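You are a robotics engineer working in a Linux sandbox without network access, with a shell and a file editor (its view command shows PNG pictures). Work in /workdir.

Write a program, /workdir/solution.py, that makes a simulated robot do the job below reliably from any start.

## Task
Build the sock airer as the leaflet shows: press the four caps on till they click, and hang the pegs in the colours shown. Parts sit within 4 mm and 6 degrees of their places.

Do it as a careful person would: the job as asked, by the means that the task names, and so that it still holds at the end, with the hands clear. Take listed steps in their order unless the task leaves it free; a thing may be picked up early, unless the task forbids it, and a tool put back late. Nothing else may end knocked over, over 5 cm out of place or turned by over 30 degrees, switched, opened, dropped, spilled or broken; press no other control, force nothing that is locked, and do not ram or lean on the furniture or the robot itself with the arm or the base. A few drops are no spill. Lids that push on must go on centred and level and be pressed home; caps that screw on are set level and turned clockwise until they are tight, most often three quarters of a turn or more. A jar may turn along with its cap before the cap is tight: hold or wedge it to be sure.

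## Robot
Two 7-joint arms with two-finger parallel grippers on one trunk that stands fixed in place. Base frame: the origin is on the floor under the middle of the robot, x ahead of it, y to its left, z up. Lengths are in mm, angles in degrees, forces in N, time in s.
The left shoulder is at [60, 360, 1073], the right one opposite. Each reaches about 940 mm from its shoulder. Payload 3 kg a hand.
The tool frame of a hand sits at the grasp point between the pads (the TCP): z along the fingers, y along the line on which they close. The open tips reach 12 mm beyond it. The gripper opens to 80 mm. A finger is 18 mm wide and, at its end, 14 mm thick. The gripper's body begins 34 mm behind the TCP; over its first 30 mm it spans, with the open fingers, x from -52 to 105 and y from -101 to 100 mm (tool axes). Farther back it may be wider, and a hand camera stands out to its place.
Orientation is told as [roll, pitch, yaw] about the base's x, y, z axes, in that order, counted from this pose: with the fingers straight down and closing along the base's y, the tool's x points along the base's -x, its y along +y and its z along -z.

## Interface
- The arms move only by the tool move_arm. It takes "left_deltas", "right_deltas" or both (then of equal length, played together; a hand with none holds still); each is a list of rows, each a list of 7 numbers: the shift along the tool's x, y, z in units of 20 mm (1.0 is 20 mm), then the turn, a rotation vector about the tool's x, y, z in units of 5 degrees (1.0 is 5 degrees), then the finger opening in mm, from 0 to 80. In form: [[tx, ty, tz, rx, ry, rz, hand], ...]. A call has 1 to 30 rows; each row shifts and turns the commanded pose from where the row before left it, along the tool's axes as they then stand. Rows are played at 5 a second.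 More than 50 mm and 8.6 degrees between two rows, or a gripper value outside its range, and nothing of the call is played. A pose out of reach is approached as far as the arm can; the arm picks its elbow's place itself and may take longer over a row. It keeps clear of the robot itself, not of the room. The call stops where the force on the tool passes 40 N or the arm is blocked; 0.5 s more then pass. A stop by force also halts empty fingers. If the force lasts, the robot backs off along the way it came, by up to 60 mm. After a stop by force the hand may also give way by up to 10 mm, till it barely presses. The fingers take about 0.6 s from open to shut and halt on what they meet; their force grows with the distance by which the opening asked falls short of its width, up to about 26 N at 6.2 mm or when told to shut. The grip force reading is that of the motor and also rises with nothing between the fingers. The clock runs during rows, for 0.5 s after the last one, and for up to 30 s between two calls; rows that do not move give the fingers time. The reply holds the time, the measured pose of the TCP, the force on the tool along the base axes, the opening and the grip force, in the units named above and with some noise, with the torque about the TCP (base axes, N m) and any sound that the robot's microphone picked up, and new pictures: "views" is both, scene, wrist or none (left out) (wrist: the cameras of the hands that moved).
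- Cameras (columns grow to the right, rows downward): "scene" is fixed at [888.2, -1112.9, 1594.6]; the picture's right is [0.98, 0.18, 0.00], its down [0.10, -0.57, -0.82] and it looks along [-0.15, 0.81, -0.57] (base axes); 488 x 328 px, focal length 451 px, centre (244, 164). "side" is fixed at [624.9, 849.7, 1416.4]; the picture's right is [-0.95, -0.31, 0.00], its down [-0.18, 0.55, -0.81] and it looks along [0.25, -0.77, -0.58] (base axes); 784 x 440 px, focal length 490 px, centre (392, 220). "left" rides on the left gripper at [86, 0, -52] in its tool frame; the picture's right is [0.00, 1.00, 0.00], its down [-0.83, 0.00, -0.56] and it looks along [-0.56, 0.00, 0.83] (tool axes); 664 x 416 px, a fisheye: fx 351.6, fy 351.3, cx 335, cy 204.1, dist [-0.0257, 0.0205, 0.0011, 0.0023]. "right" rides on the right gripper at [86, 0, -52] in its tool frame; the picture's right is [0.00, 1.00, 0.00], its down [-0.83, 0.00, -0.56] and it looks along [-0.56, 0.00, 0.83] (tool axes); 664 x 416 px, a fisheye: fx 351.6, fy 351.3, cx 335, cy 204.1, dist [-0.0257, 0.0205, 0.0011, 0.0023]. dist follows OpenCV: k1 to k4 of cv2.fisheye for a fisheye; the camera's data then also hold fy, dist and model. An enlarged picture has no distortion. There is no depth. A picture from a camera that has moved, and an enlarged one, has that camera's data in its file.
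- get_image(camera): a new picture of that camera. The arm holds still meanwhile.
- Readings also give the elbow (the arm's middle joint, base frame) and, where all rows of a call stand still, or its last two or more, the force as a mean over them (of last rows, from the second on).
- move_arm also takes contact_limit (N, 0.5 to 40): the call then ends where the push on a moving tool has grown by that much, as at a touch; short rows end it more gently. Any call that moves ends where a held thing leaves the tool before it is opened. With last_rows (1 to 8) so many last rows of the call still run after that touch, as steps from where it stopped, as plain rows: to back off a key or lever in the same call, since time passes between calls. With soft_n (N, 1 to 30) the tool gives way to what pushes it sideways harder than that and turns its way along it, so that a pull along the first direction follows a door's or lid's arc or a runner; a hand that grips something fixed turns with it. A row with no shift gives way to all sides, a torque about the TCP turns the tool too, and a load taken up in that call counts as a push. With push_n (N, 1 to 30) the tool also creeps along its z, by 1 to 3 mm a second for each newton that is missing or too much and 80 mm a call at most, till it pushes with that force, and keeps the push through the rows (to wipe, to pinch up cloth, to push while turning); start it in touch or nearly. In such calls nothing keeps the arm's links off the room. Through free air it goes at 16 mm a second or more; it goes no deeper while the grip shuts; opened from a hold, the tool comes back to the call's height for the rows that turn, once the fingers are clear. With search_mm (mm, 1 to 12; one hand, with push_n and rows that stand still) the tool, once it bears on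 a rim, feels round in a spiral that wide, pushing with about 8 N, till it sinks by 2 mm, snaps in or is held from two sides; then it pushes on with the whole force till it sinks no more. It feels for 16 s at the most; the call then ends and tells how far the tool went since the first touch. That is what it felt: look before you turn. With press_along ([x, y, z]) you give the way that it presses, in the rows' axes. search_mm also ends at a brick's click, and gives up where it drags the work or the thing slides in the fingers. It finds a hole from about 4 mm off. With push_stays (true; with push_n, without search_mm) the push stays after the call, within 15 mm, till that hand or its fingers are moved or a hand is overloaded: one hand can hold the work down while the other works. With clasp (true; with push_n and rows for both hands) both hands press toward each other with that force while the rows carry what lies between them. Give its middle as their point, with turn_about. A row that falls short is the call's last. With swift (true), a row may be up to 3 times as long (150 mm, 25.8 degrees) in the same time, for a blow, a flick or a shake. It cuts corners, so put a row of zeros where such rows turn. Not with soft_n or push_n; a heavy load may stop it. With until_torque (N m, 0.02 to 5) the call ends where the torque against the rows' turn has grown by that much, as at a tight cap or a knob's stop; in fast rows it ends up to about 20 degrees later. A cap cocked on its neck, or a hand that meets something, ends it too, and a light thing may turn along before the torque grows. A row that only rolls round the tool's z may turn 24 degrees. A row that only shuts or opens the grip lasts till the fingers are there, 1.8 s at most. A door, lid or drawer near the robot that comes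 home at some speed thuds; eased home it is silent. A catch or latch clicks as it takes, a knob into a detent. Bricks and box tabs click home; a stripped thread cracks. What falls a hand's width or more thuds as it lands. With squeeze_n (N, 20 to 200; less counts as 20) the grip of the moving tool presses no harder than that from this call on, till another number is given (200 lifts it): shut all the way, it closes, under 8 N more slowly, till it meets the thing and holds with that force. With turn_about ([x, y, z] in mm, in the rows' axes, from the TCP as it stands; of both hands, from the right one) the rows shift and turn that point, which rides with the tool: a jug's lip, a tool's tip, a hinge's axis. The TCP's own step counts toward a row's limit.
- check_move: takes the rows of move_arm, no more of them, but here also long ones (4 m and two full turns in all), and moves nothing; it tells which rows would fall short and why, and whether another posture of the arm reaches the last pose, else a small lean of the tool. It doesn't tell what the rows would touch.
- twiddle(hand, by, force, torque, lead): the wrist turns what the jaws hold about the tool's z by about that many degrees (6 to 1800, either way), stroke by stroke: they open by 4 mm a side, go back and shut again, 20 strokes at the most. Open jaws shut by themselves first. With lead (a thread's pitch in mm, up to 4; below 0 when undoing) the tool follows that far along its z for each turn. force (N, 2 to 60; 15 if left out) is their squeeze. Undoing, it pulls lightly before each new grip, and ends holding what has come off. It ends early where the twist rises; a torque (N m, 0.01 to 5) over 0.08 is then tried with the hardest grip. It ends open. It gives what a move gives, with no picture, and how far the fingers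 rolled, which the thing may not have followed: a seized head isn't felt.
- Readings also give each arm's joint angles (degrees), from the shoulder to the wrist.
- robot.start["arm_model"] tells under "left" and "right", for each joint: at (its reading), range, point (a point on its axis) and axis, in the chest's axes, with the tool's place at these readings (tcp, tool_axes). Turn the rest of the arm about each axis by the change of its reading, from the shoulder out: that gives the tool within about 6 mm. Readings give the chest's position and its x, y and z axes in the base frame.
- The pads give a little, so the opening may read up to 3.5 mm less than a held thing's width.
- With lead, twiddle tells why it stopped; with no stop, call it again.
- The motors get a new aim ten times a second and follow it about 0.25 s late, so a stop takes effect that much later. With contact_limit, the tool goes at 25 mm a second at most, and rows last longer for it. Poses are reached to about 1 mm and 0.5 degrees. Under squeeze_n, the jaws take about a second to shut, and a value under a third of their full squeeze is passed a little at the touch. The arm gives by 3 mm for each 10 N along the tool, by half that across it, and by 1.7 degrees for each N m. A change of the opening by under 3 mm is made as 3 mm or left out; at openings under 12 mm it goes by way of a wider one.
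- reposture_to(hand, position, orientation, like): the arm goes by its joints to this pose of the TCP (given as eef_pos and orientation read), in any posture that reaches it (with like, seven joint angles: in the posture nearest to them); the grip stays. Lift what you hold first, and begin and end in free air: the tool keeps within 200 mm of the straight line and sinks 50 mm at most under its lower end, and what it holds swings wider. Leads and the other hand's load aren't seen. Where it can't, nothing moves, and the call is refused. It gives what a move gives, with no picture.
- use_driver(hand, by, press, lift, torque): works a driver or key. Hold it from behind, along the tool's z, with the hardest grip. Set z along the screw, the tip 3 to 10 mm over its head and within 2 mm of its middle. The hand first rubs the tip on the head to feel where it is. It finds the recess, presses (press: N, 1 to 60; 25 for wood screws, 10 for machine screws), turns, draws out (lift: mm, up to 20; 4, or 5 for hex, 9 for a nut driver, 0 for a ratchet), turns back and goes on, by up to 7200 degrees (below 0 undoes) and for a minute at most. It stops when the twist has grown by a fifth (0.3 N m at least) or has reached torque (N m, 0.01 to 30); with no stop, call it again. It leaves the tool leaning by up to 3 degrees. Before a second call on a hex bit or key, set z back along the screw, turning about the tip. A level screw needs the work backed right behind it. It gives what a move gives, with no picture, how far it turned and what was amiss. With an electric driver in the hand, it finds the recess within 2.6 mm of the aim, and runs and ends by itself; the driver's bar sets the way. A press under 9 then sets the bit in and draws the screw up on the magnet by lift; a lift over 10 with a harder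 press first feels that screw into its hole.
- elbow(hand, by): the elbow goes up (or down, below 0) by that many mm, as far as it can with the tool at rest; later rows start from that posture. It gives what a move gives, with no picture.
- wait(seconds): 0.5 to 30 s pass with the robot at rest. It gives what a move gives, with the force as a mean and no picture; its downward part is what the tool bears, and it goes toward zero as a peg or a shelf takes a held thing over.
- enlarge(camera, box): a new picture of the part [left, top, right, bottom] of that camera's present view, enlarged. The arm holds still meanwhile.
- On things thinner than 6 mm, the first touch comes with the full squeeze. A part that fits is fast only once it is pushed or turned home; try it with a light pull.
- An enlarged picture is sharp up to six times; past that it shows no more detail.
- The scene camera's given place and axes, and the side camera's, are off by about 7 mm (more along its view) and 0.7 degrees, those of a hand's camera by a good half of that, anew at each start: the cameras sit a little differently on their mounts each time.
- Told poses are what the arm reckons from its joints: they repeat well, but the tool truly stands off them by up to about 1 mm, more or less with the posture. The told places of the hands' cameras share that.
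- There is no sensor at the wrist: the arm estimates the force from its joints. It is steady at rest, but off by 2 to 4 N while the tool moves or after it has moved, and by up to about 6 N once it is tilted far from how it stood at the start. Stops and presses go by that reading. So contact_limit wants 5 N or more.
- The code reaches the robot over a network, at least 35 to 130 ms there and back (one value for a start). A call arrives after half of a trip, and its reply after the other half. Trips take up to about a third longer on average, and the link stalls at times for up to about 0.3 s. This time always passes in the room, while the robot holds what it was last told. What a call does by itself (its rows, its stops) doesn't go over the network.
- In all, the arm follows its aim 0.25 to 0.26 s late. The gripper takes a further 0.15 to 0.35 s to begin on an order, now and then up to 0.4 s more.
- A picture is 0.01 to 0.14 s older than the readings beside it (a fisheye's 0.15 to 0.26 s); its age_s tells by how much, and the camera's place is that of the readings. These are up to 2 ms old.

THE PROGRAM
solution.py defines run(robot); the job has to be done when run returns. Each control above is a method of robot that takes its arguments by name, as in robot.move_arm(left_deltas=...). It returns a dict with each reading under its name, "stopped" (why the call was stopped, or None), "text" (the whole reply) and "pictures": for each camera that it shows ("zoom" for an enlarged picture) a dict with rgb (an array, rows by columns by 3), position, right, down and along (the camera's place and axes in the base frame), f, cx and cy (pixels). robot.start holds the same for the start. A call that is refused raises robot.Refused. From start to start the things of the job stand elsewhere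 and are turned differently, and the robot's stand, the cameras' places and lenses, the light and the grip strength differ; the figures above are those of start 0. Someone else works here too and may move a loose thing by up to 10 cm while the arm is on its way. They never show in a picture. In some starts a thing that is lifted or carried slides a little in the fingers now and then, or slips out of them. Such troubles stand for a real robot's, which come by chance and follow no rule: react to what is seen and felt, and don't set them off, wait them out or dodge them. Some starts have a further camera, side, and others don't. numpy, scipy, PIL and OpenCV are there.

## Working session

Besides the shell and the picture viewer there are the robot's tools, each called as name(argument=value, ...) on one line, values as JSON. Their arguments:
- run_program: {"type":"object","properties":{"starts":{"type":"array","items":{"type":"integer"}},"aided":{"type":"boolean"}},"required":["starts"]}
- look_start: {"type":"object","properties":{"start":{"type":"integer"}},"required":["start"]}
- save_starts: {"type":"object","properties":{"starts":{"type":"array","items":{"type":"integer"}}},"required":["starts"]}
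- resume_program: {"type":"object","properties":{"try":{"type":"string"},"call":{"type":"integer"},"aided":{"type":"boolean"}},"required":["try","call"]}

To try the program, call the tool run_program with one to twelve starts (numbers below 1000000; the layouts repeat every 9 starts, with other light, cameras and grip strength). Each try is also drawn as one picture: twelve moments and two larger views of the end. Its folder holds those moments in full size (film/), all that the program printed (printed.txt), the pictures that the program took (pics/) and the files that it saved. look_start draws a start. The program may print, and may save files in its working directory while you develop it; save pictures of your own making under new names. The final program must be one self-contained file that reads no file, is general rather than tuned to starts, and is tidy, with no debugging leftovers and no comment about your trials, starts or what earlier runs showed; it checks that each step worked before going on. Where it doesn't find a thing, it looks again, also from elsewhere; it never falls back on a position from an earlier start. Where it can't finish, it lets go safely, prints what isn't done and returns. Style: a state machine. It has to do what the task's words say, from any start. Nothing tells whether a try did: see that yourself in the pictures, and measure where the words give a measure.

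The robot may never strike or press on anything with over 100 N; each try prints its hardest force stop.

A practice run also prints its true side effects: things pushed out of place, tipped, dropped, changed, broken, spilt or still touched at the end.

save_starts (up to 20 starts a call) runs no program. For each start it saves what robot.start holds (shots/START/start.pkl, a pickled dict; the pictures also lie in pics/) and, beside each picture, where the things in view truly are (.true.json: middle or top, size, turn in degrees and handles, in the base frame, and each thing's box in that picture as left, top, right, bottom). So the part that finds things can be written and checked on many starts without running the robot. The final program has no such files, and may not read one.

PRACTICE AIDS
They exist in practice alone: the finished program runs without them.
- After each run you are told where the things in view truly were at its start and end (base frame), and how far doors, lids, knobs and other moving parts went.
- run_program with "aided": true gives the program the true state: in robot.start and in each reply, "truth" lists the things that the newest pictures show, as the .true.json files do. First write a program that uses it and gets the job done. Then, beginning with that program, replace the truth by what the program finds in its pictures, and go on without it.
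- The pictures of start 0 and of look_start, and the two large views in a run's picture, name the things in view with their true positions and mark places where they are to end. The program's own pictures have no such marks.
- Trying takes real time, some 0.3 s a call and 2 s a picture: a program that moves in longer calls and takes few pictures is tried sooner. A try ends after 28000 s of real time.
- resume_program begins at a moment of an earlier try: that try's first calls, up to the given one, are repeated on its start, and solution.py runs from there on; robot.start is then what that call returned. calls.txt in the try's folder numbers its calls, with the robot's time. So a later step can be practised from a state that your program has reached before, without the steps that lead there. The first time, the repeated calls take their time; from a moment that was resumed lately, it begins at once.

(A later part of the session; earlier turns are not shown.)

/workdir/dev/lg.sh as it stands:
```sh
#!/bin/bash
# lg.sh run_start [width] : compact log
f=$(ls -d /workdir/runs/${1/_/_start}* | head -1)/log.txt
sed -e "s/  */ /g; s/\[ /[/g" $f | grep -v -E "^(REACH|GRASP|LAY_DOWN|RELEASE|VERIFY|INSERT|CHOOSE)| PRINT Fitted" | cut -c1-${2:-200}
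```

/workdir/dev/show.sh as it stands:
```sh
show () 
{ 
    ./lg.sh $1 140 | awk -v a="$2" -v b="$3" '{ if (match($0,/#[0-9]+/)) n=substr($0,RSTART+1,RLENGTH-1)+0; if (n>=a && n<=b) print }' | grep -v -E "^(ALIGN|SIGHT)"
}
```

run_program(starts=[100,101,102,103,104,105,106,107,108], aided=true)

```text
start 100: the program ran to its end; ended at 891 s after 548 calls; force stops 0; side effects: none; picture: runs/025_start100/film.png
truly, at the start (base frame, mm): teal airer base middle [848.0, 16.0, 758.0], turned -102.0 degrees; white airer leg middle [843.0, 221.0, 748.0], turned -87.0 degrees; white airer leg middle [830.0, 260.0, 748.0], turned -90.0 degrees; white airer leg middle [818.0, 305.0, 748.0], turned -86.0 degrees; white airer leg middle [825.0, 387.0, 748.0], turned -95.0 degrees; grey end rail middle [625.0, 284.0, 746.0], turned -2.0 degrees; wooden peg bar middle [640.0, -95.0, 746.0], turned -93.0 degrees; grey end rail middle [678.0, 301.0, 746.0], turned 0.0 degrees; wooden peg bar middle [687.0, 0.0, 746.0], turned -90.0 degrees; red dolly peg middle [875.0, -291.0, 786.0], turned -104.0 degrees; red dolly peg middle [818.0, -323.0, 786.0], turned -104.0 degrees; yellow dolly peg middle [839.0, -236.0, 786.0], turned -104.0 degrees; yellow dolly peg middle [854.0, -378.0, 786.0], turned -104.0 degrees; purple dolly peg middle [807.0, -367.0, 786.0], turned -104.0 degrees; purple dolly peg middle [886.0, -247.0, 786.0], turned -104.0 degrees; blue dolly peg middle [864.0, -335.0, 786.0], turned -104.0 degrees
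truly, at the end (base frame, mm): teal airer base middle [690.0, 9.0, 758.0], turned -90.0 degrees; white airer leg middle [617.0, 137.0, 852.0], turned -180.0 degrees; white airer leg middle [763.0, 137.0, 852.0], turned -180.0 degrees; white airer leg middle [764.0, -119.0, 852.0], turned -90.0 degrees; white airer leg middle [618.0, -120.0, 852.0], turned -180.0 degrees; grey end rail middle [690.0, 137.0, 926.0], turned -90.0 degrees; wooden peg bar middle [617.0, 9.0, 938.0], turned -90.0 degrees; grey end rail middle [690.0, -119.0, 926.0], turned -90.0 degrees; wooden peg bar middle [764.0, 8.0, 938.0], turned -90.0 degrees; red dolly peg middle [618.0, 33.0, 917.0], turned -104.0 degrees; red dolly peg middle [618.0, 83.0, 917.0], turned -42.0 degrees; yellow dolly peg middle [617.0, -66.0, 917.0], turned -119.0 degrees; yellow dolly peg middle [617.0, -16.0, 917.0], turned -104.0 degrees; purple dolly peg middle [764.0, 83.0, 917.0], turned -58.0 degrees; purple dolly peg middle [763.0, 32.0, 917.0], turned -74.0 degrees; blue dolly peg middle [765.0, -67.0, 917.0], turned -89.0 degrees
#23 Setback in REACH: the bar is not where it was
The airer is built.

start 101: the program ran to its end; ended at 465 s after 172 calls; force stops 0; side effects: none; picture: runs/025_start101/film.png
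truly, at the start (base frame, mm): teal airer base middle [852.0, -5.0, 758.0], turned -76.0 degrees; white airer leg middle [897.0, 195.0, 748.0], turned -89.0 degrees; white airer leg middle [872.0, 241.0, 748.0], turned -85.0 degrees; white airer leg middle [845.0, 289.0, 748.0], turned -93.0 degrees; white airer leg middle [840.0, 361.0, 748.0], turned -95.0 degrees; grey end rail middle [611.0, 296.0, 746.0], turned 6.0 degrees; wooden peg bar middle [636.0, -65.0, 746.0], turned -88.0 degrees; grey end rail middle [672.0, 313.0, 746.0], turned -7.0 degrees; wooden peg bar middle [688.0, 15.0, 746.0], turned -92.0 degrees; red dolly peg middle [829.0, -309.0, 786.0], turned -88.0 degrees; red dolly peg middle [783.0, -356.0, 786.0], turned -88.0 degrees; yellow dolly peg middle [780.0, -266.0, 786.0], turned -88.0 degrees; yellow dolly peg middle [833.0, -399.0, 786.0], turned -88.0 degrees; purple dolly peg middle [785.0, -401.0, 786.0], turned -88.0 degrees; purple dolly peg middle [827.0, -264.0, 786.0], turned -88.0 degrees; blue dolly peg middle [831.0, -354.0, 786.0], turned -88.0 degrees
truly, at the end (base frame, mm): teal airer base middle [852.0, -5.0, 758.0], turned -76.0 degrees; white airer leg middle [897.0, 195.0, 748.0], turned -89.0 degrees; white airer leg middle [872.0, 241.0, 748.0], turned -85.0 degrees; white airer leg middle [845.0, 289.0, 748.0], turned -93.0 degrees; white airer leg middle [840.0, 361.0, 748.0], turned -95.0 degrees; grey end rail middle [611.0, 296.0, 746.0], turned 6.0 degrees; wooden peg bar middle [770.0, -525.0, 746.0], turned 180.0 degrees; grey end rail middle [672.0, 313.0, 746.0], turned -7.0 degrees; wooden peg bar middle [731.0, -53.0, 758.0], turned -101.0 degrees; red dolly peg middle [829.0, -309.0, 786.0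], turned -88.0 degrees; red dolly peg middle [783.0, -356.0, 786.0], turned -88.0 degrees; yellow dolly peg middle [780.0, -266.0, 786.0], turned -88.0 degrees; yellow dolly peg middle [833.0, -399.0, 786.0], turned -88.0 degrees; purple dolly peg middle [785.0, -401.0, 786.0], turned -88.0 degrees; purple dolly peg middle [827.0, -264.0, 786.0], turned -88.0 degrees; blue dolly peg middle [831.0, -354.0, 786.0], turned -88.0 degrees
#44 Setback in LAY_DOWN: the bar has slipped from the right hand
#64 Setback in REACH: the bar is not where it was
#82 Setback in REACH: the bar is not where it was
#100 Setback in REACH: the bar is not where it was
#118 Setback in REACH: the bar is not where it was
#136 Setback in REACH: the bar is not where it was
#154 Setback in REACH: the bar is not where it was
halt reach the bar is not where it was
halted at 172

start 102: the program ran to its end; ended at 1255 s after 704 calls; force stops 0; side effects: none; picture: runs/025_start102/film.png
truly, at the start (base frame, mm): teal airer base middle [829.0, -2.0, 758.0], turned -85.0 degrees; white airer leg middle [825.0, 223.0, 748.0], turned -93.0 degrees; white airer leg middle [830.0, 260.0, 748.0], turned -90.0 degrees; white airer leg middle [829.0, 313.0, 748.0], turned -88.0 degrees; white airer leg middle [816.0, 371.0, 748.0], turned -94.0 degrees; grey end rail middle [626.0, 325.0, 746.0], turned 1.0 degrees; wooden peg bar middle [635.0, 42.0, 746.0], turned -89.0 degrees; grey end rail middle [667.0, 307.0, 746.0], turned 1.0 degrees; wooden peg bar middle [688.0, -51.0, 746.0], turned -89.0 degrees; red dolly peg middle [846.0, -318.0, 786.0], turned -61.0 degrees; red dolly peg middle [826.0, -381.0, 786.0], turned -61.0 degrees; yellow dolly peg middle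 [783.0, -302.0, 786.0], turned -61.0 degrees; yellow dolly peg middle [889.0, -397.0, 786.0], turned -61.0 degrees; purple dolly peg middle [847.0, -420.0, 786.0], turned -61.0 degrees; purple dolly peg middle [825.0, -279.0, 786.0], turned -61.0 degrees; blue dolly peg middle [868.0, -358.0, 786.0], turned -61.0 degrees
truly, at the end (base frame, mm): teal airer base middle [686.0, 0.0, 758.0], turned -90.0 degrees; white airer leg middle [612.0, 127.0, 852.0], turned -90.0 degrees; white airer leg middle [758.0, 128.0, 852.0], turned -180.0 degrees; white airer leg middle [759.0, -128.0, 852.0], turned -180.0 degrees; white airer leg middle [614.0, -129.0, 852.0], turned -180.0 degrees; grey end rail middle [687.0, -128.0, 926.0], turned -90.0 degrees; wooden peg bar middle [758.0, 0.0, 938.0], turned -90.0 degrees; grey end rail middle [685.0, 128.0, 926.0], turned -90.0 degrees; wooden peg bar middle [614.0, 0.0, 938.0], turned 90.0 degrees; red dolly peg middle [614.0, 26.0, 917.0], turned -61.0 degrees; red dolly peg middle [614.0, 76.0, 917.0], turned -7.0 degrees; yellow dolly peg middle [614.0, -25.0, 917.0], turned -16.0 degrees; yellow dolly peg middle [614.0, -76.0, 917.0], turned -76.0 degrees; purple dolly peg middle [758.0, 25.0, 917.0], turned -15.0 degrees; purple dolly peg middle [758.0, 75.0, 917.0], turned -14.0 degrees; blue dolly peg middle [759.0, -75.0, 917.0], turned -61.0 degrees
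#88 Setback in ALIGN: the leg has slipped from the left hand
#156 Setback in REACH: the leg is not where it was
#177 Setback in LAY_DOWN: the leg has slipped from the left hand
Not seen yet: wood bar
#228 Setback in LAY_DOWN: the leg has slipped from the left hand
Not seen yet: wood bar
#260 Setback in GRASP: the leg has slipped from the left hand
Not seen yet: wood bar
#355 Setback in REACH: the bar is not where it was
Not seen yet: wood bar
#672 Setback in INSPECT: the near bar is not in its place
Not seen yet: wood bar
Not seen yet: wood bar
Not seen yet: wood bar
Not seen yet: wood bar
halt choose there is no part for the near bar
halted at 704

start 103: the program ran to its end; ended at 854 s after 515 calls; force stops 0; side effects: none; picture: runs/025_start103/film.png
truly, at the start (base frame, mm): teal airer base middle [848.0, 2.0, 758.0], turned -74.0 degrees; white airer leg middle [851.0, 218.0, 748.0], turned -96.0 degrees; white airer leg middle [849.0, 262.0, 748.0], turned -90.0 degrees; white airer leg middle [849.0, 296.0, 748.0], turned -90.0 degrees; white airer leg middle [857.0, 366.0, 748.0], turned -76.0 degrees; grey end rail middle [617.0, 312.0, 746.0], turned 12.0 degrees; wooden peg bar middle [627.0, 15.0, 746.0], turned -98.0 degrees; grey end rail middle [687.0, 285.0, 746.0], turned 9.0 degrees; wooden peg bar middle [687.0, 0.0, 746.0], turned -90.0 degrees; red dolly peg middle [824.0, -250.0, 786.0], turned -88.0 degrees; red dolly peg middle [778.0, -297.0, 786.0], turned -88.0 degrees; yellow dolly peg middle [774.0, -207.0, 786.0], turned -88.0 degrees; yellow dolly peg middle [828.0, -340.0, 786.0], turned -88.0 degrees; purple dolly peg middle [780.0, -342.0, 786.0], turned -88.0 degrees; purple dolly peg middle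 [822.0, -205.0, 786.0], turned -88.0 degrees; blue dolly peg middle [826.0, -295.0, 786.0], turned -88.0 degrees
truly, at the end (base frame, mm): teal airer base middle [687.0, -5.0, 758.0], turned -89.0 degrees; white airer leg middle [615.0, -134.0, 852.0], turned -179.0 degrees; white airer leg middle [612.0, 122.0, 852.0], turned -179.0 degrees; white airer leg middle [758.0, 123.0, 852.0], turned -179.0 degrees; white airer leg middle [761.0, -133.0, 852.0], turned -89.0 degrees; grey end rail middle [685.0, 123.0, 926.0], turned 90.0 degrees; wooden peg bar middle [760.0, -5.0, 938.0], turned -89.0 degrees; grey end rail middle [689.0, -133.0, 926.0], turned -90.0 degrees; wooden peg bar middle [613.0, -5.0, 938.0], turned -89.0 degrees; red dolly peg middle [612.0, 71.0, 918.0], turned -27.0 degrees; red dolly peg middle [612.0, 20.0, 918.0], turned -43.0 degrees; yellow dolly peg middle [614.0, -79.0, 918.0], turned -42.0 degrees; yellow dolly peg middle [612.0, -29.0, 918.0], turned -87.0 degrees; purple dolly peg middle [759.0, 69.0, 917.0], turned -29.0 degrees; purple dolly peg middle [760.0, 19.0, 917.0], turned -87.0 degrees; blue dolly peg middle [761.0, -31.0, 917.0], turned -57.0 degrees
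The airer is built.

start 104: the program ran to its end; ended at 864 s after 523 calls; force stops 0; side effects: none; picture: runs/025_start104/film.png
truly, at the start (base frame, mm): teal airer base middle [846.0, 8.0, 758.0], turned -78.0 degrees; white airer leg middle [816.0, 224.0, 748.0], turned -92.0 degrees; white airer leg middle [851.0, 262.0, 748.0], turned -89.0 degrees; white airer leg middle [832.0, 311.0, 748.0], turned -90.0 degrees; white airer leg middle [862.0, 380.0, 748.0], turned -83.0 degrees; grey end rail middle [623.0, 307.0, 746.0], turned 2.0 degrees; wooden peg bar middle [624.0, -94.0, 746.0], turned -89.0 degrees; grey end rail middle [672.0, 282.0, 746.0], turned 2.0 degrees; wooden peg bar middle [675.0, -75.0, 746.0], turned -91.0 degrees; red dolly peg middle [873.0, -306.0, 786.0], turned -116.0 degrees; red dolly peg middle [811.0, -326.0, 786.0], turned -116.0 degrees; yellow dolly peg middle [849.0, -245.0, 786.0], turned -116.0 degrees; yellow dolly peg middle [834.0, -388.0, 786.0], turned -116.0 degrees; purple dolly peg middle [791.0, -367.0, 786.0], turned -116.0 degrees; purple dolly peg middle [893.0, -266.0, 786.0], turned -116.0 degrees; blue dolly peg middle [854.0, -347.0, 786.0], turned -116.0 degrees
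truly, at the end (base frame, mm): teal airer base middle [688.0, 0.0, 758.0], turned -89.0 degrees; white airer leg middle [760.0, 129.0, 852.0], turned -179.0 degrees; white airer leg middle [614.0, 127.0, 852.0], turned -179.0 degrees; white airer leg middle [763.0, -128.0, 852.0], turned -89.0 degrees; white airer leg middle [616.0, -128.0, 852.0], turned -180.0 degrees; grey end rail middle [689.0, -128.0, 926.0], turned -90.0 degrees; wooden peg bar middle [762.0, 1.0, 938.0], turned -89.0 degrees; grey end rail middle [687.0, 128.0, 926.0], turned -90.0 degrees; wooden peg bar middle [616.0, -1.0, 938.0], turned -90.0 degrees; red dolly peg middle [616.0, 24.0, 917.0], turned -116.0 degrees; red dolly peg middle [616.0, 74.0, 917.0], turned -71.0 degrees; yellow dolly peg middle [617.0, -76.0, 917.0], turned -146.0 degrees; yellow dolly peg middle [617.0, -25.0, 917.0], turned -115.0 degrees; purple dolly peg middle [761.0, 26.0, 917.0], turned -70.0 degrees; purple dolly peg middle [762.0, 76.0, 917.0], turned -85.0 degrees; blue dolly peg middle [763.0, -75.0, 917.0], turned -100.0 degrees
#156 Setback in REACH: the leg is not where it was
The airer is built.

start 105: the program ran to its end; ended at 854 s after 538 calls; force stops 0; side effects: none; picture: runs/025_start105/film.png
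truly, at the start (base frame, mm): teal airer base middle [855.0, -8.0, 758.0], turned -98.0 degrees; white airer leg middle [832.0, 205.0, 748.0], turned -86.0 degrees; white airer leg middle [865.0, 274.0, 748.0], turned -92.0 degrees; white airer leg middle [817.0, 316.0, 748.0], turned -86.0 degrees; white airer leg middle [823.0, 387.0, 748.0], turned -101.0 degrees; grey end rail middle [608.0, 270.0, 746.0], turned 2.0 degrees; wooden peg bar middle [638.0, 21.0, 746.0], turned -93.0 degrees; grey end rail middle [675.0, 301.0, 746.0], turned -2.0 degrees; wooden peg bar middle [693.0, -7.0, 746.0], turned -88.0 degrees; red dolly peg middle [850.0, -312.0, 786.0], turned -109.0 degrees; red dolly peg middle [789.0, -338.0, 786.0], turned -109.0 degrees; yellow dolly peg middle [819.0, -253.0, 786.0], turned -109.0 degrees; yellow dolly peg middle [820.0, -397.0, 786.0], turned -109.0 degrees; purple dolly peg middle [774.0, -381.0, 786.0], turned -109.0 degrees; purple dolly peg middle [865.0, -269.0, 786.0], turned -109.0 degrees; blue dolly peg middle [835.0, -354.0, 786.0], turned -109.0 degrees
truly, at the end (base frame, mm): teal airer base middle [686.0, 6.0, 758.0], turned -90.0 degrees; white airer leg middle [613.0, -122.0, 852.0], turned -90.0 degrees; white airer leg middle [759.0, 135.0, 852.0], turned -180.0 degrees; white airer leg middle [612.0, 134.0, 852.0], turned -180.0 degrees; white airer leg middle [760.0, -121.0, 852.0], turned -90.0 degrees; grey end rail middle [685.0, 134.0, 926.0], turned 90.0 degrees; wooden peg bar middle [612.0, 5.0, 938.0], turned -90.0 degrees; grey end rail middle [687.0, -122.0, 926.0], turned -90.0 degrees; wooden peg bar middle [759.0, 7.0, 938.0], turned -90.0 degrees; red dolly peg middle [612.0, 30.0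, 917.0], turned -110.0 degrees; red dolly peg middle [612.0, 80.0, 917.0], turned -45.0 degrees; yellow dolly peg middle [612.0, -69.0, 917.0], turned -125.0 degrees; yellow dolly peg middle [613.0, -19.0, 917.0], turned -38.0 degrees; purple dolly peg middle [759.0, 82.0, 917.0], turned -64.0 degrees; purple dolly peg middle [759.0, 32.0, 917.0], turned -80.0 degrees; blue dolly peg middle [758.0, -18.0, 917.0], turned -64.0 degrees
The airer is built.

start 106: the program ran to its end; ended at 1075 s after 643 calls; force stops 0; side effects: none; picture: runs/025_start106/film.png
truly, at the start (base frame, mm): teal airer base middle [855.0, -3.0, 758.0], turned -81.0 degrees; white airer leg middle [847.0, 194.0, 748.0], turned -87.0 degrees; white airer leg middle [856.0, 263.0, 748.0], turned -97.0 degrees; white airer leg middle [846.0, 312.0, 748.0], turned -87.0 degrees; white airer leg middle [824.0, 386.0, 748.0], turned -83.0 degrees; grey end rail middle [604.0, 259.0, 746.0], turned 4.0 degrees; wooden peg bar middle [617.0, -67.0, 746.0], turned -88.0 degrees; grey end rail middle [667.0, 292.0, 746.0], turned -5.0 degrees; wooden peg bar middle [703.0, 44.0, 746.0], turned -89.0 degrees; red dolly peg middle [818.0, -323.0, 786.0], turned -91.0 degrees; red dolly peg middle [770.0, -368.0, 786.0], turned -91.0 degrees; yellow dolly peg middle [771.0, -278.0, 786.0], turned -91.0 degrees; yellow dolly peg middle [817.0, -413.0, 786.0], turned -91.0 degrees; purple dolly peg middle [769.0, -413.0, 786.0], turned -91.0 degrees; purple dolly peg middle [819.0, -278.0, 786.0], turned -91.0 degrees; blue dolly peg middle [818.0, -368.0, 786.0], turned -91.0 degrees
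truly, at the end (base frame, mm): teal airer base middle [689.0, -4.0, 758.0], turned -90.0 degrees; white airer leg middle [616.0, -132.0, 852.0], turned -90.0 degrees; white airer leg middle [762.0, 124.0, 852.0], turned -180.0 degrees; white airer leg middle [616.0, 124.0, 852.0], turned -180.0 degrees; white airer leg middle [762.0, -132.0, 852.0], turned -90.0 degrees; grey end rail middle [688.0, 124.0, 926.0], turned 90.0 degrees; wooden peg bar middle [762.0, -4.0, 938.0], turned -90.0 degrees; grey end rail middle [689.0, -132.0, 926.0], turned -90.0 degrees; wooden peg bar middle [616.0, -4.0, 938.0], turned -90.0 degrees; red dolly peg middle [616.0, 72.0, 918.0], turned -31.0 degrees; red dolly peg middle [617.0, 22.0, 918.0], turned -27.0 degrees; yellow dolly peg middle [719.0, -143.0, 762.0], turned 156.0 degrees; yellow dolly peg middle [617.0, -28.0, 918.0], turned -28.0 degrees; purple dolly peg middle [762.0, 71.0, 918.0], turned -28.0 degrees; purple dolly peg middle [762.0, 21.0, 918.0], turned -93.0 degrees; blue dolly peg middle [762.0, -29.0, 918.0], turned -41.0 degrees
#106 Setback in REACH: the leg is not where it was
#149 Setback in REACH: the leg is not where it was
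#198 Setback in REACH: the leg is not where it was
#435 Setback in REACH: the peg is not where it was
#468 Setback in REACH: the peg is not where it was
#507 Setback in REACH: the peg is not where it was
#604 Setback in ALIGN: the peg has slipped from the right hand
halt choose no hand can fetch the yellow peg 4 of the near bar
halted at 643

start 107: the program ran to its end; ended at 1062 s after 458 calls; force stops 0; side effects: airer bar0 on the floor; picture: runs/025_start107/film.png
truly, at the start (base frame, mm): teal airer base middle [857.0, 19.0, 758.0], turned -77.0 degrees; white airer leg middle [830.0, 210.0, 748.0], turned -90.0 degrees; white airer leg middle [814.0, 272.0, 748.0], turned -89.0 degrees; white airer leg middle [821.0, 322.0, 748.0], turned -93.0 degrees; white airer leg middle [822.0, 394.0, 748.0], turned -85.0 degrees; grey end rail middle [624.0, 257.0, 746.0], turned -2.0 degrees; wooden peg bar middle [633.0, -105.0, 746.0], turned -89.0 degrees; grey end rail middle [667.0, 275.0, 746.0], turned -2.0 degrees; wooden peg bar middle [681.0, -27.0, 746.0], turned -88.0 degrees; red dolly peg middle [833.0, -236.0, 786.0], turned -83.0 degrees; red dolly peg middle [791.0, -287.0, 786.0], turned -83.0 degrees; yellow dolly peg middle [780.0, -197.0, 786.0], turned -83.0 degrees; yellow dolly peg middle [844.0, -326.0, 786.0], turned -83.0 degrees; purple dolly peg middle [796.0, -331.0, 786.0], turned -83.0 degrees; purple dolly peg middle [828.0, -192.0, 786.0], turned -83.0 degrees; blue dolly peg middle [839.0, -281.0, 786.0], turned -83.0 degrees
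truly, at the end (base frame, mm): teal airer base middle [690.0, 3.0, 758.0], turned -89.0 degrees; white airer leg middle [614.0, 129.0, 852.0], turned -179.0 degrees; white airer leg middle [766.0, -123.0, 852.0], turned -89.0 degrees; white airer leg middle [760.0, 133.0, 852.0], turned -179.0 degrees; white airer leg middle [620.0, -126.0, 852.0], turned -179.0 degrees; grey end rail middle [686.0, 131.0, 926.0], turned -89.0 degrees; wooden peg bar middle [551.0, -151.0, 6.0], turned -98.0 degrees; grey end rail middle [693.0, -125.0, 926.0], turned -89.0 degrees; wooden peg bar middle [582.0, -28.0, 746.0], turned -89.0 degrees; red dolly peg middle [833.0, -236.0, 786.0], turned -83.0 degrees; red dolly peg middle [791.0, -287.0, 786.0], turned -83.0 degrees; yellow dolly peg middle [780.0, -197.0, 786.0], turned -83.0 degrees; yellow dolly peg middle [844.0, -326.0, 786.0], turned -83.0 degrees; purple dolly peg middle [796.0, -331.0, 786.0], turned -83.0 degrees; purple dolly peg middle [828.0, -192.0, 786.0], turned -83.0 degrees; blue dolly peg middle [839.0, -281.0, 786.0], turned -83.0 degrees
#27 Setback in GRASP: the bar has slipped from the right hand
#49 Setback in LAY_DOWN: the bar has slipped from the right hand
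Not seen yet: wood bar
Not seen yet: wood bar
Not seen yet: wood bar, wood bar
#202 Setback in REACH: the leg is not where it was
Not seen yet: wood bar
Not seen yet: wood bar
Not seen yet: wood bar
Not seen yet: wood bar
#322 Setback in CHOOSE: no hand can fetch the far bar
Not seen yet: wood bar
Not seen yet: wood bar
Not seen yet: wood bar
Not seen yet: wood bar
#356 Setback in CHOOSE: no hand can fetch the far bar
Not seen yet: wood bar
Not seen yet: wood bar
Not seen yet: wood bar
Not seen yet: wood bar
#390 Setback in CHOOSE: no hand can fetch the far bar
Not seen yet: wood bar
Not seen yet: wood bar
Not seen yet: wood bar
Not seen yet: wood bar
#424 Setback in CHOOSE: no hand can fetch the far bar
Not seen yet: wood bar
Not seen yet: wood bar
Not seen yet: wood bar
Not seen yet: wood bar
halt choose no hand can fetch the far bar
halted at 458

start 108: the program ran to its end; ended at 908 s after 534 calls; force stops 0; side effects: none; picture: runs/025_start108/film.png
truly, at the start (base frame, mm): teal airer base middle [836.0, 13.0, 758.0], turned -97.0 degrees; white airer leg middle [852.0, 216.0, 748.0], turned -84.0 degrees; white airer leg middle [830.0, 269.0, 748.0], turned -87.0 degrees; white airer leg middle [830.0, 310.0, 748.0], turned -90.0 degrees; white airer leg middle [849.0, 353.0, 748.0], turned -84.0 degrees; grey end rail middle [624.0, 291.0, 746.0], turned 3.0 degrees; wooden peg bar middle [619.0, -12.0, 746.0], turned -88.0 degrees; grey end rail middle [682.0, 244.0, 746.0], turned -7.0 degrees; wooden peg bar middle [681.0, -43.0, 746.0], turned -86.0 degrees; red dolly peg middle [826.0, -249.0, 786.0], turned -76.0 degrees; red dolly peg middle [790.0, -304.0, 786.0], turned -76.0 degrees; yellow dolly peg middle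 [769.0, -216.0, 786.0], turned -76.0 degrees; yellow dolly peg middle [848.0, -336.0, 786.0], turned -76.0 degrees; purple dolly peg middle [801.0, -347.0, 786.0], turned -76.0 degrees; purple dolly peg middle [815.0, -205.0, 786.0], turned -76.0 degrees; blue dolly peg middle [837.0, -292.0, 786.0], turned -76.0 degrees
truly, at the end (base frame, mm): teal airer base middle [688.0, 5.0, 758.0], turned -90.0 degrees; white airer leg middle [762.0, -123.0, 852.0], turned -180.0 degrees; white airer leg middle [615.0, -124.0, 852.0], turned -180.0 degrees; white airer leg middle [615.0, 132.0, 852.0], turned -180.0 degrees; white airer leg middle [761.0, 133.0, 852.0], turned -180.0 degrees; grey end rail middle [688.0, 133.0, 926.0], turned -89.0 degrees; wooden peg bar middle [762.0, 5.0, 938.0], turned -90.0 degrees; grey end rail middle [688.0, -124.0, 926.0], turned -89.0 degrees; wooden peg bar middle [614.0, 3.0, 938.0], turned -90.0 degrees; red dolly peg middle [613.0, 27.0, 918.0], turned -76.0 degrees; red dolly peg middle [614.0, 77.0, 918.0], turned -14.0 degrees; yellow dolly peg middle [613.0, -72.0, 918.0], turned -31.0 degrees; yellow dolly peg middle [614.0, -23.0, 918.0], turned -75.0 degrees; purple dolly peg middle [762.0, 80.0, 918.0], turned -32.0 degrees; purple dolly peg middle [762.0, 31.0, 918.0], turned -75.0 degrees; blue dolly peg middle [762.0, -69.0, 917.0], turned -46.0 degrees
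#22 Setback in REACH: the rail is not where it was
#167 Setback in REACH: the leg is not where it was
#282 Setback in REACH: the bar is not where it was
The airer is built.
```

```bash
cd /workdir/dev; source show.sh; echo 101; show 025_101 20 84; echo; echo 107; show 025_107 10 110
```

```text
101
TAKE_STOCK #20 t=28
 STOCK {'peg': 8, 'cap': 4, 'rail': 2, 'leg': 4, 'bar': 2} base [851.8 -5. ] 14 cpu 6
 PLAN right bar (635,-65) y92 l0 -> SPOT (770,-525) y0 l0 m57 o38/38 cpu 2s
 fit #23 bar 0.98/490 e1.0 moved [-0.6 0.5 0. ] [0. -0. -0.1] err [-0.7 -0.2 0. ]
 fit #23 bar 0.96/276 e1.0 moved [-0.3 -0.3 0. ] [-0. -0. -0.1] err [0.5 0.2 0. ]
 #25 t=49 r 8.0 [635.1, -65.8, 754.3] F [-1.1, -1.0, 2.0] w 35.4 
 #32 t=60 r 8.0 [769.2, -525.5, 753.1] F [-1.6, -0.5, 1.0] w 25.3 
 PLAN right bar (688,15) y88 l0 -> SPOT (770,-595) y0 l0 m62 o38/38 cpu 1s
 fit #36 bar 0.98/486 e1.0 moved [0.2 0.2 0. ] [0. -0. -0.] err [0.7 0.4 0. ]
 #38 t=72 r 8.0 [689.2, 15.0, 754.0] F [-1.0, -0.7, 0.3] w 38.3 
 #44 t=79 r [746.0, -101.7, 845.7] F [0.3, -1.4, -0.3] w 0.0 STOPPED stopped in row 5 (right hand): the held thing left the tool; the comman
 TROUBLE the bar has slipped from the right hand
 PRINT Setback in LAY_DOWN: the bar has slipped from the right hand
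RECOVER #44 t=79
LOOK_ROUND #46 t=81
TAKE_STOCK #55 t=96
 STOCK {'cap': 4, 'rail': 2, 'peg': 8, 'leg': 4, 'bar': 2} base [851.1 -5. ] 14 cpu 12
 FALLEN bar wood [732.2 -53.8 757.6] axis [18. 98. 7.] askew
LOOK_CLOSER #55 t=96
TAKE_STOCK #61 t=120
 STOCK {'cap': 4, 'rail': 2, 'peg': 8, 'leg': 4, 'bar': 2} base [853.2 -5.5] 14 cpu 8
 PLAN right bar (726,-80) y78 l0 -> SPOT (745,-595) y0 l0 m59 o38/38 cpu 1s
 !! #64 wooden peg bar is at [731.0, -53.0, 758.0] model [731.8 -55.9 746. ] 
 fit #64 bar 0.38/442 e0.4 moved [1.8 5.2 0. ] [-0. 0. -0.2] err [2.6 2.4 -12. ]
 TROUBLE the bar is not where it was
 PRINT Setback in REACH: the bar is not where it was
RECOVER #64 t=139
LOOK_ROUND #64 t=139
TAKE_STOCK #73 t=154
 STOCK {'peg': 8, 'rail': 2, 'cap': 4, 'leg': 4, 'bar': 2} base [851.6 -5. ] 14 cpu 7
 FALLEN bar wood [732. -53.7 757.6] axis [18. 98. 7.] askew
LOOK_CLOSER #73 t=154
TAKE_STOCK #79 t=173
 STOCK {'cap': 4, 'peg': 8, 'rail': 2, 'leg': 4, 'bar': 2} base [853.2 -5.8] 14 cpu 6
 PLAN right bar (726,-80) y78 l0 -> SPOT (745,-595) y0 l0 m59 o38/38 cpu 1s
 fit #82 bar 0.38/448 e0.4 moved [1.8 5.5 -0. ] [-0. 0. -0.2] err [2.5 2.3 -12. ]
 TROUBLE the bar is not where it was
 PRINT Setback in REACH: the bar is not where it was
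RECOVER #82 t=189
LOOK_ROUND #82 t=189

107
READ_LEAFLET #18 t=24
 PRINT Pegs from left to right: {'far': ['purple', 'purple', 'blue', 'blue'], 'near': ['red', 'red', 'yellow', 'yellow']}
TAKE_STOCK #20 t=26
 STOCK {'rail': 2, 'peg': 8, 'cap': 4, 'leg': 4, 'bar': 2} base [857.7 18.6] 13 cpu 6
 PLAN right bar (632,-104) y90 l0 -> SPOT (735,-490) y-30 l0 m57 o38/38 cpu 2s
 fit #23 bar 0.98/490 e1.0 moved [0.4 -0.2 0. ] [0. 0. -0.1] err [-0.2 -0.1 0. ]
 fit #23 bar 0.93/318 e0.9 moved [0.9 0.4 0. ] [-0. -0. -0.] err [0.3 0.5 0. ]
 #25 t=46 r 8.0 [632.9, -105.2, 754.0] F [1.1, -0.2, 0.4] w 34.6 
 #27 t=49 r [632.8, -104.8, 784.7] F [0.5, 0.1, -0.6] w 0.0 STOPPED stopped in row 3 (right hand): the held thing left the tool; the command
 TROUBLE the bar has slipped from the right hand
 PRINT Setback in GRASP: the bar has slipped from the right hand
RECOVER #27 t=49
LOOK_ROUND #29 t=51
TAKE_STOCK #38 t=66
 STOCK {'rail': 2, 'peg': 8, 'cap': 4, 'leg': 4, 'bar': 2} base [857.9 18.2] 13 cpu 7
 PLAN right bar (629,-104) y90 l0 -> SPOT (735,-490) y-30 l0 m61 o38/38 cpu 2s
 !! #41 wooden peg bar is at [629.0, -42.0, 746.0] model [680.7 -27. 746. ] 
 fit #41 bar 0.81/504 e0.2 moved [-0.5 13.3 0. ] [-0. -0. -0.] 
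 fit #41 bar 0.93/299 e1.0 moved [0.4 0.3 0. ] [-0. -0. -0.1] err [0.1 0.3 0. ]
 #43 t=87 r 8.0 [628.3, -91.2, 754.3] F [1.6, 0.8, 0.7] w 37.7 
 #49 t=93 r [682.4, -191.2, 860.9] F [1.2, 1.4, -0.5] w 0.0 STOPPED stopped in row 5 (right hand): the held thing left the tool; the command
 TROUBLE the bar has slipped from the right hand
 PRINT Setback in LAY_DOWN: the bar has slipped from the right hand
RECOVER #49 t=93
LOOK_ROUND #51 t=95
TAKE_STOCK #60 t=110
 STOCK {'peg': 8, 'rail': 2, 'cap': 4, 'leg': 4, 'bar': 2} base [857.3 18.7] 13 cpu 12
 FALLEN bar wood [665. -111.8 757.3] axis [19. 98. 6.] askew
LOOK_CLOSER #60 t=110
TAKE_STOCK #66 t=132
 PRINT Not seen yet: wood bar
 STOCK {'rail': 2, 'cap': 4, 'leg': 4, 'peg': 8, 'bar': 1} base [857.7 18.7] 13 cpu 22
 FALLEN bar wood [665.8 -112.5 757.9] axis [19. 98. 6.] askew
LOOK_ROUND #66 t=132
TAKE_STOCK #76 t=171
 PRINT Not seen yet: wood bar
 STOCK {'peg': 8, 'rail': 2, 'leg': 4, 'cap': 4, 'bar': 1} base [857.7 18.7] 13 cpu 13
 FALLEN bar wood [665.8 -112.5 757.9] axis [19. 98. 6.] askew
LOOK_CLOSER #76 t=171
 !! #78 wooden peg bar is at [681.0, -27.0, 746.0] model [665.8 -112.5 757.9] 
TAKE_STOCK #82 t=194
 PRINT Not seen yet: wood bar, wood bar
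 STOCK {'rail': 2, 'peg': 8, 'cap': 4, 'leg': 4} base [857.1 19. ] 13 cpu 11
MOVE_BASE #82 t=194
 fit #84 base 0.79/463 e0.9 moved [-1.1 -2.2 0. ] [-0. 0. -0.5] err [-0.9 -2.1 -0.1]
 #86 t=213 l 8.0 [782.4, 0.1, 763.2] F [2.6, -0.4, 2.6] w 79.9 
 #88 t=220 l [611.1, 2.0, 841.4] F [1.3, -2.9, 0.5] w 79.9 HEARD thud
 fit #89 base 0.71/465 e0.8 moved [0.3 0.8 0. ] [-0. -0. 1.6] err [-0.7 -1.2 -0.1]
 PLAN left leg (792,271) y0 l0 -> SPOT (788,500) y-150 l0 m58 o28/28 cpu 2s
 fit #91 leg 0.96/223 e0.9 moved [1.1 -0.3 0. ] [0. 0. -0.1] err [0.4 -0.9 0. ]
 #96 t=234 l 8.0 [793.9, 270.2, 754.2] F [-1.4, -0.5, 1.9] w 28.1 
 #101 t=244 l 8.0 [788.8, 499.9, 754.0] F [-0.3, -1.3, 2.0] w 15.1 
 PLAN left leg (788,500) y-150 l39 -> far right leg (755,-122) y1 l-50 m59 o28/28 cpu 1s
 fit #105 base 0.83/290 e0.8 moved [-0.8 1.8 -0. ] [-0. 0. -0.1] err [-1.3 0.7 -0.1]
 fit #107 leg 0.99/188 e1.0 moved [-0. -0.5 0. ] [0. -0. -0.] err [-0. 0.5 0. ]
 #109 t=261 l 8.0 [788.2, 500.5, 756.9] F [1.4, -2.0, 2.2] w 28.3 
```

```bash
cd /workdir/dev; source show.sh; echo 102; show 025_102 72 275 | grep -v "fit #.* base"
```

```text
102
 #74 t=134 l 8.0 [810.2, 492.6, 753.7] F [1.9, 0.0, 0.9] w 15.2 
 PLAN left leg (823,500) y-150 l39 -> far right leg (752,-126) y0 l-50 m59 o28/28 cpu 1s
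 fit #80 leg 0.98/197 e0.9 moved [-0.2 -0.1 0. ] [0. -0. -0.1] err [-0.2 0.9 0. ]
 #85 t=154 l 8.0 [822.8, 500.2, 757.0] F [1.4, 3.6, 1.4] w 28.2 
 #88 t=157 l [824.0, 497.1, 793.1] F [1.5, 3.3, 0.8] w 0.0 STOPPED stopped in row 1 (left hand): the held thing left the tool; the commanded
 TROUBLE the leg has slipped from the left hand
 PRINT Setback in ALIGN: the leg has slipped from the left hand
RECOVER #88 t=157
LOOK_ROUND #90 t=160
TAKE_STOCK #100 t=180
 STOCK {'rail': 2, 'leg': 4, 'cap': 4, 'peg': 8, 'bar': 2} base [685.2 0.8] 0 cpu 5
 PLAN left leg (829,498) y-151 l40 -> far right leg (749,-127) y0 l-50 m58 o28/28 cpu 1s
 fit #104 leg 0.98/199 e1.0 moved [0.4 0.1 0. ] [0. -0. -0.2] err [0. 0.4 0. ]
 #109 t=203 l 8.0 [829.5, 498.5, 756.7] F [1.2, 1.3, 2.1] w 28.2 
 load #113 leg best 0.98 slid [-0.6 -0.6 -1.1] [-0.2 0.2 0.3] err [0.2 -0.3 1. ] cpu 0.0
 #117 t=217 l 12 [750.6, -126.4, 830.5] F [1.9, 2.8, 3.4] w 15.4 
 fit #120 leg 0.85/150 e0.9 moved [0.3 -0.2 0. ] [-0. -0.4 0. ] err [0.1 0.3 0. ]
 PLAN left leg (793,371) y-4 l0 -> SPOT (805,441) y-90 l0 m60 o28/28 cpu 1s
 fit #122 leg 0.98/210 e0.9 moved [1.8 0.1 0. ] [0. 0. -0.1] err [-0.3 -0.5 0. ]
 #124 t=229 l 8.0 [794.2, 372.3, 753.5] F [1.8, 0.9, 0.6] w 28.4 
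 #131 t=240 l 8.0 [804.5, 440.2, 754.5] F [1.7, 1.5, 0.0] w 15.2 
 PLAN left leg (805,441) y-90 l39 -> near right leg (612,-118) y-89 l-50 m61 o28/28 cpu 1s
 fit #137 leg 0.98/195 e1.0 moved [-0.4 0.2 0. ] [0. 0. -0.3] err [-0.4 1.2 0. ]
 #142 t=258 l 8.0 [804.9, 441.5, 756.9] F [1.1, 3.5, -1.1] w 28.2 
 load #146 leg best 0.87 slid [-0.9 0.1 -1.5] [0.1 0.5 -0.1] err [0.3 0.4 0.8] cpu 0.1
 load #148 leg best 0.91 slid [-0. 0. -0.1] [-0. -0.1 -0. ] err [0.6 0.8 0.9] cpu 0.1
 #150 t=270 l 12 [613.4, -118.3, 856.6] F [0.8, 0.6, -0.4] w 15.4 STOP 
 #151 t=272 l 12 [613.5, -118.6, 830.0] F [0.2, 1.7, 4.9] w 15.4 
 fit #154 leg 0.86/148 e0.9 moved [0.1 -0. -0. ] [-0.1 0.1 -0. ] err [0.4 0.9 -0. ]
 PLAN left leg (823,258) y0 l-9 -> SPOT (805,391) y-90 l-10 m46 o22/28 cpu 2s
 fit #156 leg 0.96/196 e0.2 moved [-1.4 1.1 0. ] [0. 0. -0.2] err [-2.3 0.1 0. ]
 TROUBLE the leg is not where it was
 PRINT Setback in REACH: the leg is not where it was
RECOVER #156 t=283
LOOK_ROUND #156 t=283
TAKE_STOCK #166 t=301
 STOCK {'rail': 2, 'leg': 2, 'peg': 8, 'cap': 4, 'bar': 2} base [685.4 0.1] 0 cpu 6
 PLAN left leg (823,258) y0 l-9 -> SPOT (805,391) y-90 l-10 m48 o22/28 cpu 1s
 fit #168 leg 0.97/195 e0.2 moved [-2. 1.2 0. ] [0. 0. -0.2] err [-2.6 0.2 0. ]
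 fit #168 leg 0.99/145 e0.8 moved [1.3 0.3 0. ] [0. 0. 0.] err [0.2 0.3 0. ]
 #171 t=316 l 8.0 [822.5, 260.2, 755.8] F [3.2, 0.4, 1.1] w 22.0 
 #177 t=324 l [805.2, 390.8, 791.9] F [1.2, 1.2, 0.2] w 0.0 STOPPED stopped in row 15 (left hand): the held thing left the tool; the command
 TROUBLE the leg has slipped from the left hand
 PRINT Setback in LAY_DOWN: the leg has slipped from the left hand
RECOVER #177 t=324
LOOK_ROUND #179 t=326
TAKE_STOCK #189 t=344
 PRINT Not seen yet: wood bar
 STOCK {'leg': 2, 'rail': 2, 'peg': 8, 'cap': 4, 'bar': 1} base [685.1 0.6] 0 cpu 6
LOOK_CLOSER #189 t=344
 !! #192 wooden peg bar is at [840.0, -594.0, 746.0] model [736.7 -489.4 746. ] 
TAKE_STOCK #196 t=363
 STOCK {'leg': 2, 'rail': 2, 'peg': 8, 'cap': 4, 'bar': 2} base [685.1 0.6] 0 cpu 6
 PLAN left leg (801,397) y-86 l39 -> far left leg (757,137) y-89 l-50 m61 o28/28 cpu 0s
 fit #201 leg 0.98/195 e1.0 moved [0.6 1.6 0. ] [0. 0. -0.] err [0.1 1.2 0. ]
 #203 t=385 l 8.0 [801.7, 399.8, 756.5] F [0.3, 3.0, -0.7] w 27.7 
 load #210 leg best 0.92 slid [-1.6 -0.1 -1.8] [0.1 1.1 -0.1] err [0.5 0.6 1.4] cpu 0.1
 #215 t=400 l 12 [757.5, 138.7, 829.8] F [1.5, 1.6, 4.4] w 15.4 
 fit #218 leg 0.96/148 e1.0 moved [0. 0.9 0.1] [0.6 0.1 0.1] err [-0.4 0.8 0.1]
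 PLAN left leg (816,223) y177 l0 -> SPOT (808,274) y-59 l0 m49 o28/28 cpu 1s
 fit #220 leg 0.93/213 e0.7 moved [1.9 0.5 0. ] [0. -0. 0.1] err [-0.3 0.7 0. ]
 #225 t=414 l 8.0 [818.6, 223.5, 754.0] F [1.9, 2.0, 0.6] w 28.4 
 #228 t=421 l [808.3, 275.1, 829.8] F [0.9, 1.4, 0.7] w 0.0 STOPPED stopped in row 20 (left hand): the held thing left the tool; the command
 TROUBLE the leg has slipped from the left hand
 PRINT Setback in LAY_DOWN: the leg has slipped from the left hand
RECOVER #228 t=421
LOOK_ROUND #230 t=424
TAKE_STOCK #240 t=441
 PRINT Not seen yet: wood bar
 STOCK {'leg': 1, 'rail': 2, 'peg': 8, 'cap': 4, 'bar': 1} base [686.6 0.2] 1 cpu 6
LOOK_CLOSER #240 t=441
TAKE_STOCK #247 t=460
 STOCK {'leg': 1, 'rail': 2, 'peg': 8, 'cap': 4, 'bar': 2} base [686.6 0.3] 1 cpu 11
 PLAN left leg (815,255) y121 l39 -> near left leg (612,136) y-89 l-50 m58 o28/28 cpu 0s
 fit #253 leg 0.99/197 e1.0 moved [1.3 0.1 0. ] [-0. -0. 0.1] err [0.8 -0.1 0. ]
 #255 t=495 l 8.0 [816.6, 255.4, 757.7] F [2.2, 1.3, 1.3] w 27.7 
 #260 t=500 l [816.7, 256.1, 792.2] F [2.1, 0.1, 1.1] w 0.0 STOPPED stopped in row 3 (left hand): the held thing left the tool; the commande
 TROUBLE the leg has slipped from the left hand
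 PRINT Setback in GRASP: the leg has slipped from the left hand
RECOVER #260 t=500
LOOK_ROUND #262 t=502
TAKE_STOCK #272 t=520
 PRINT Not seen yet: wood bar
 STOCK {'leg': 1, 'rail': 2, 'peg': 8, 'cap': 4, 'bar': 1} base [685.1 -0.1] 1 cpu 8
LOOK_CLOSER #272 t=520
```

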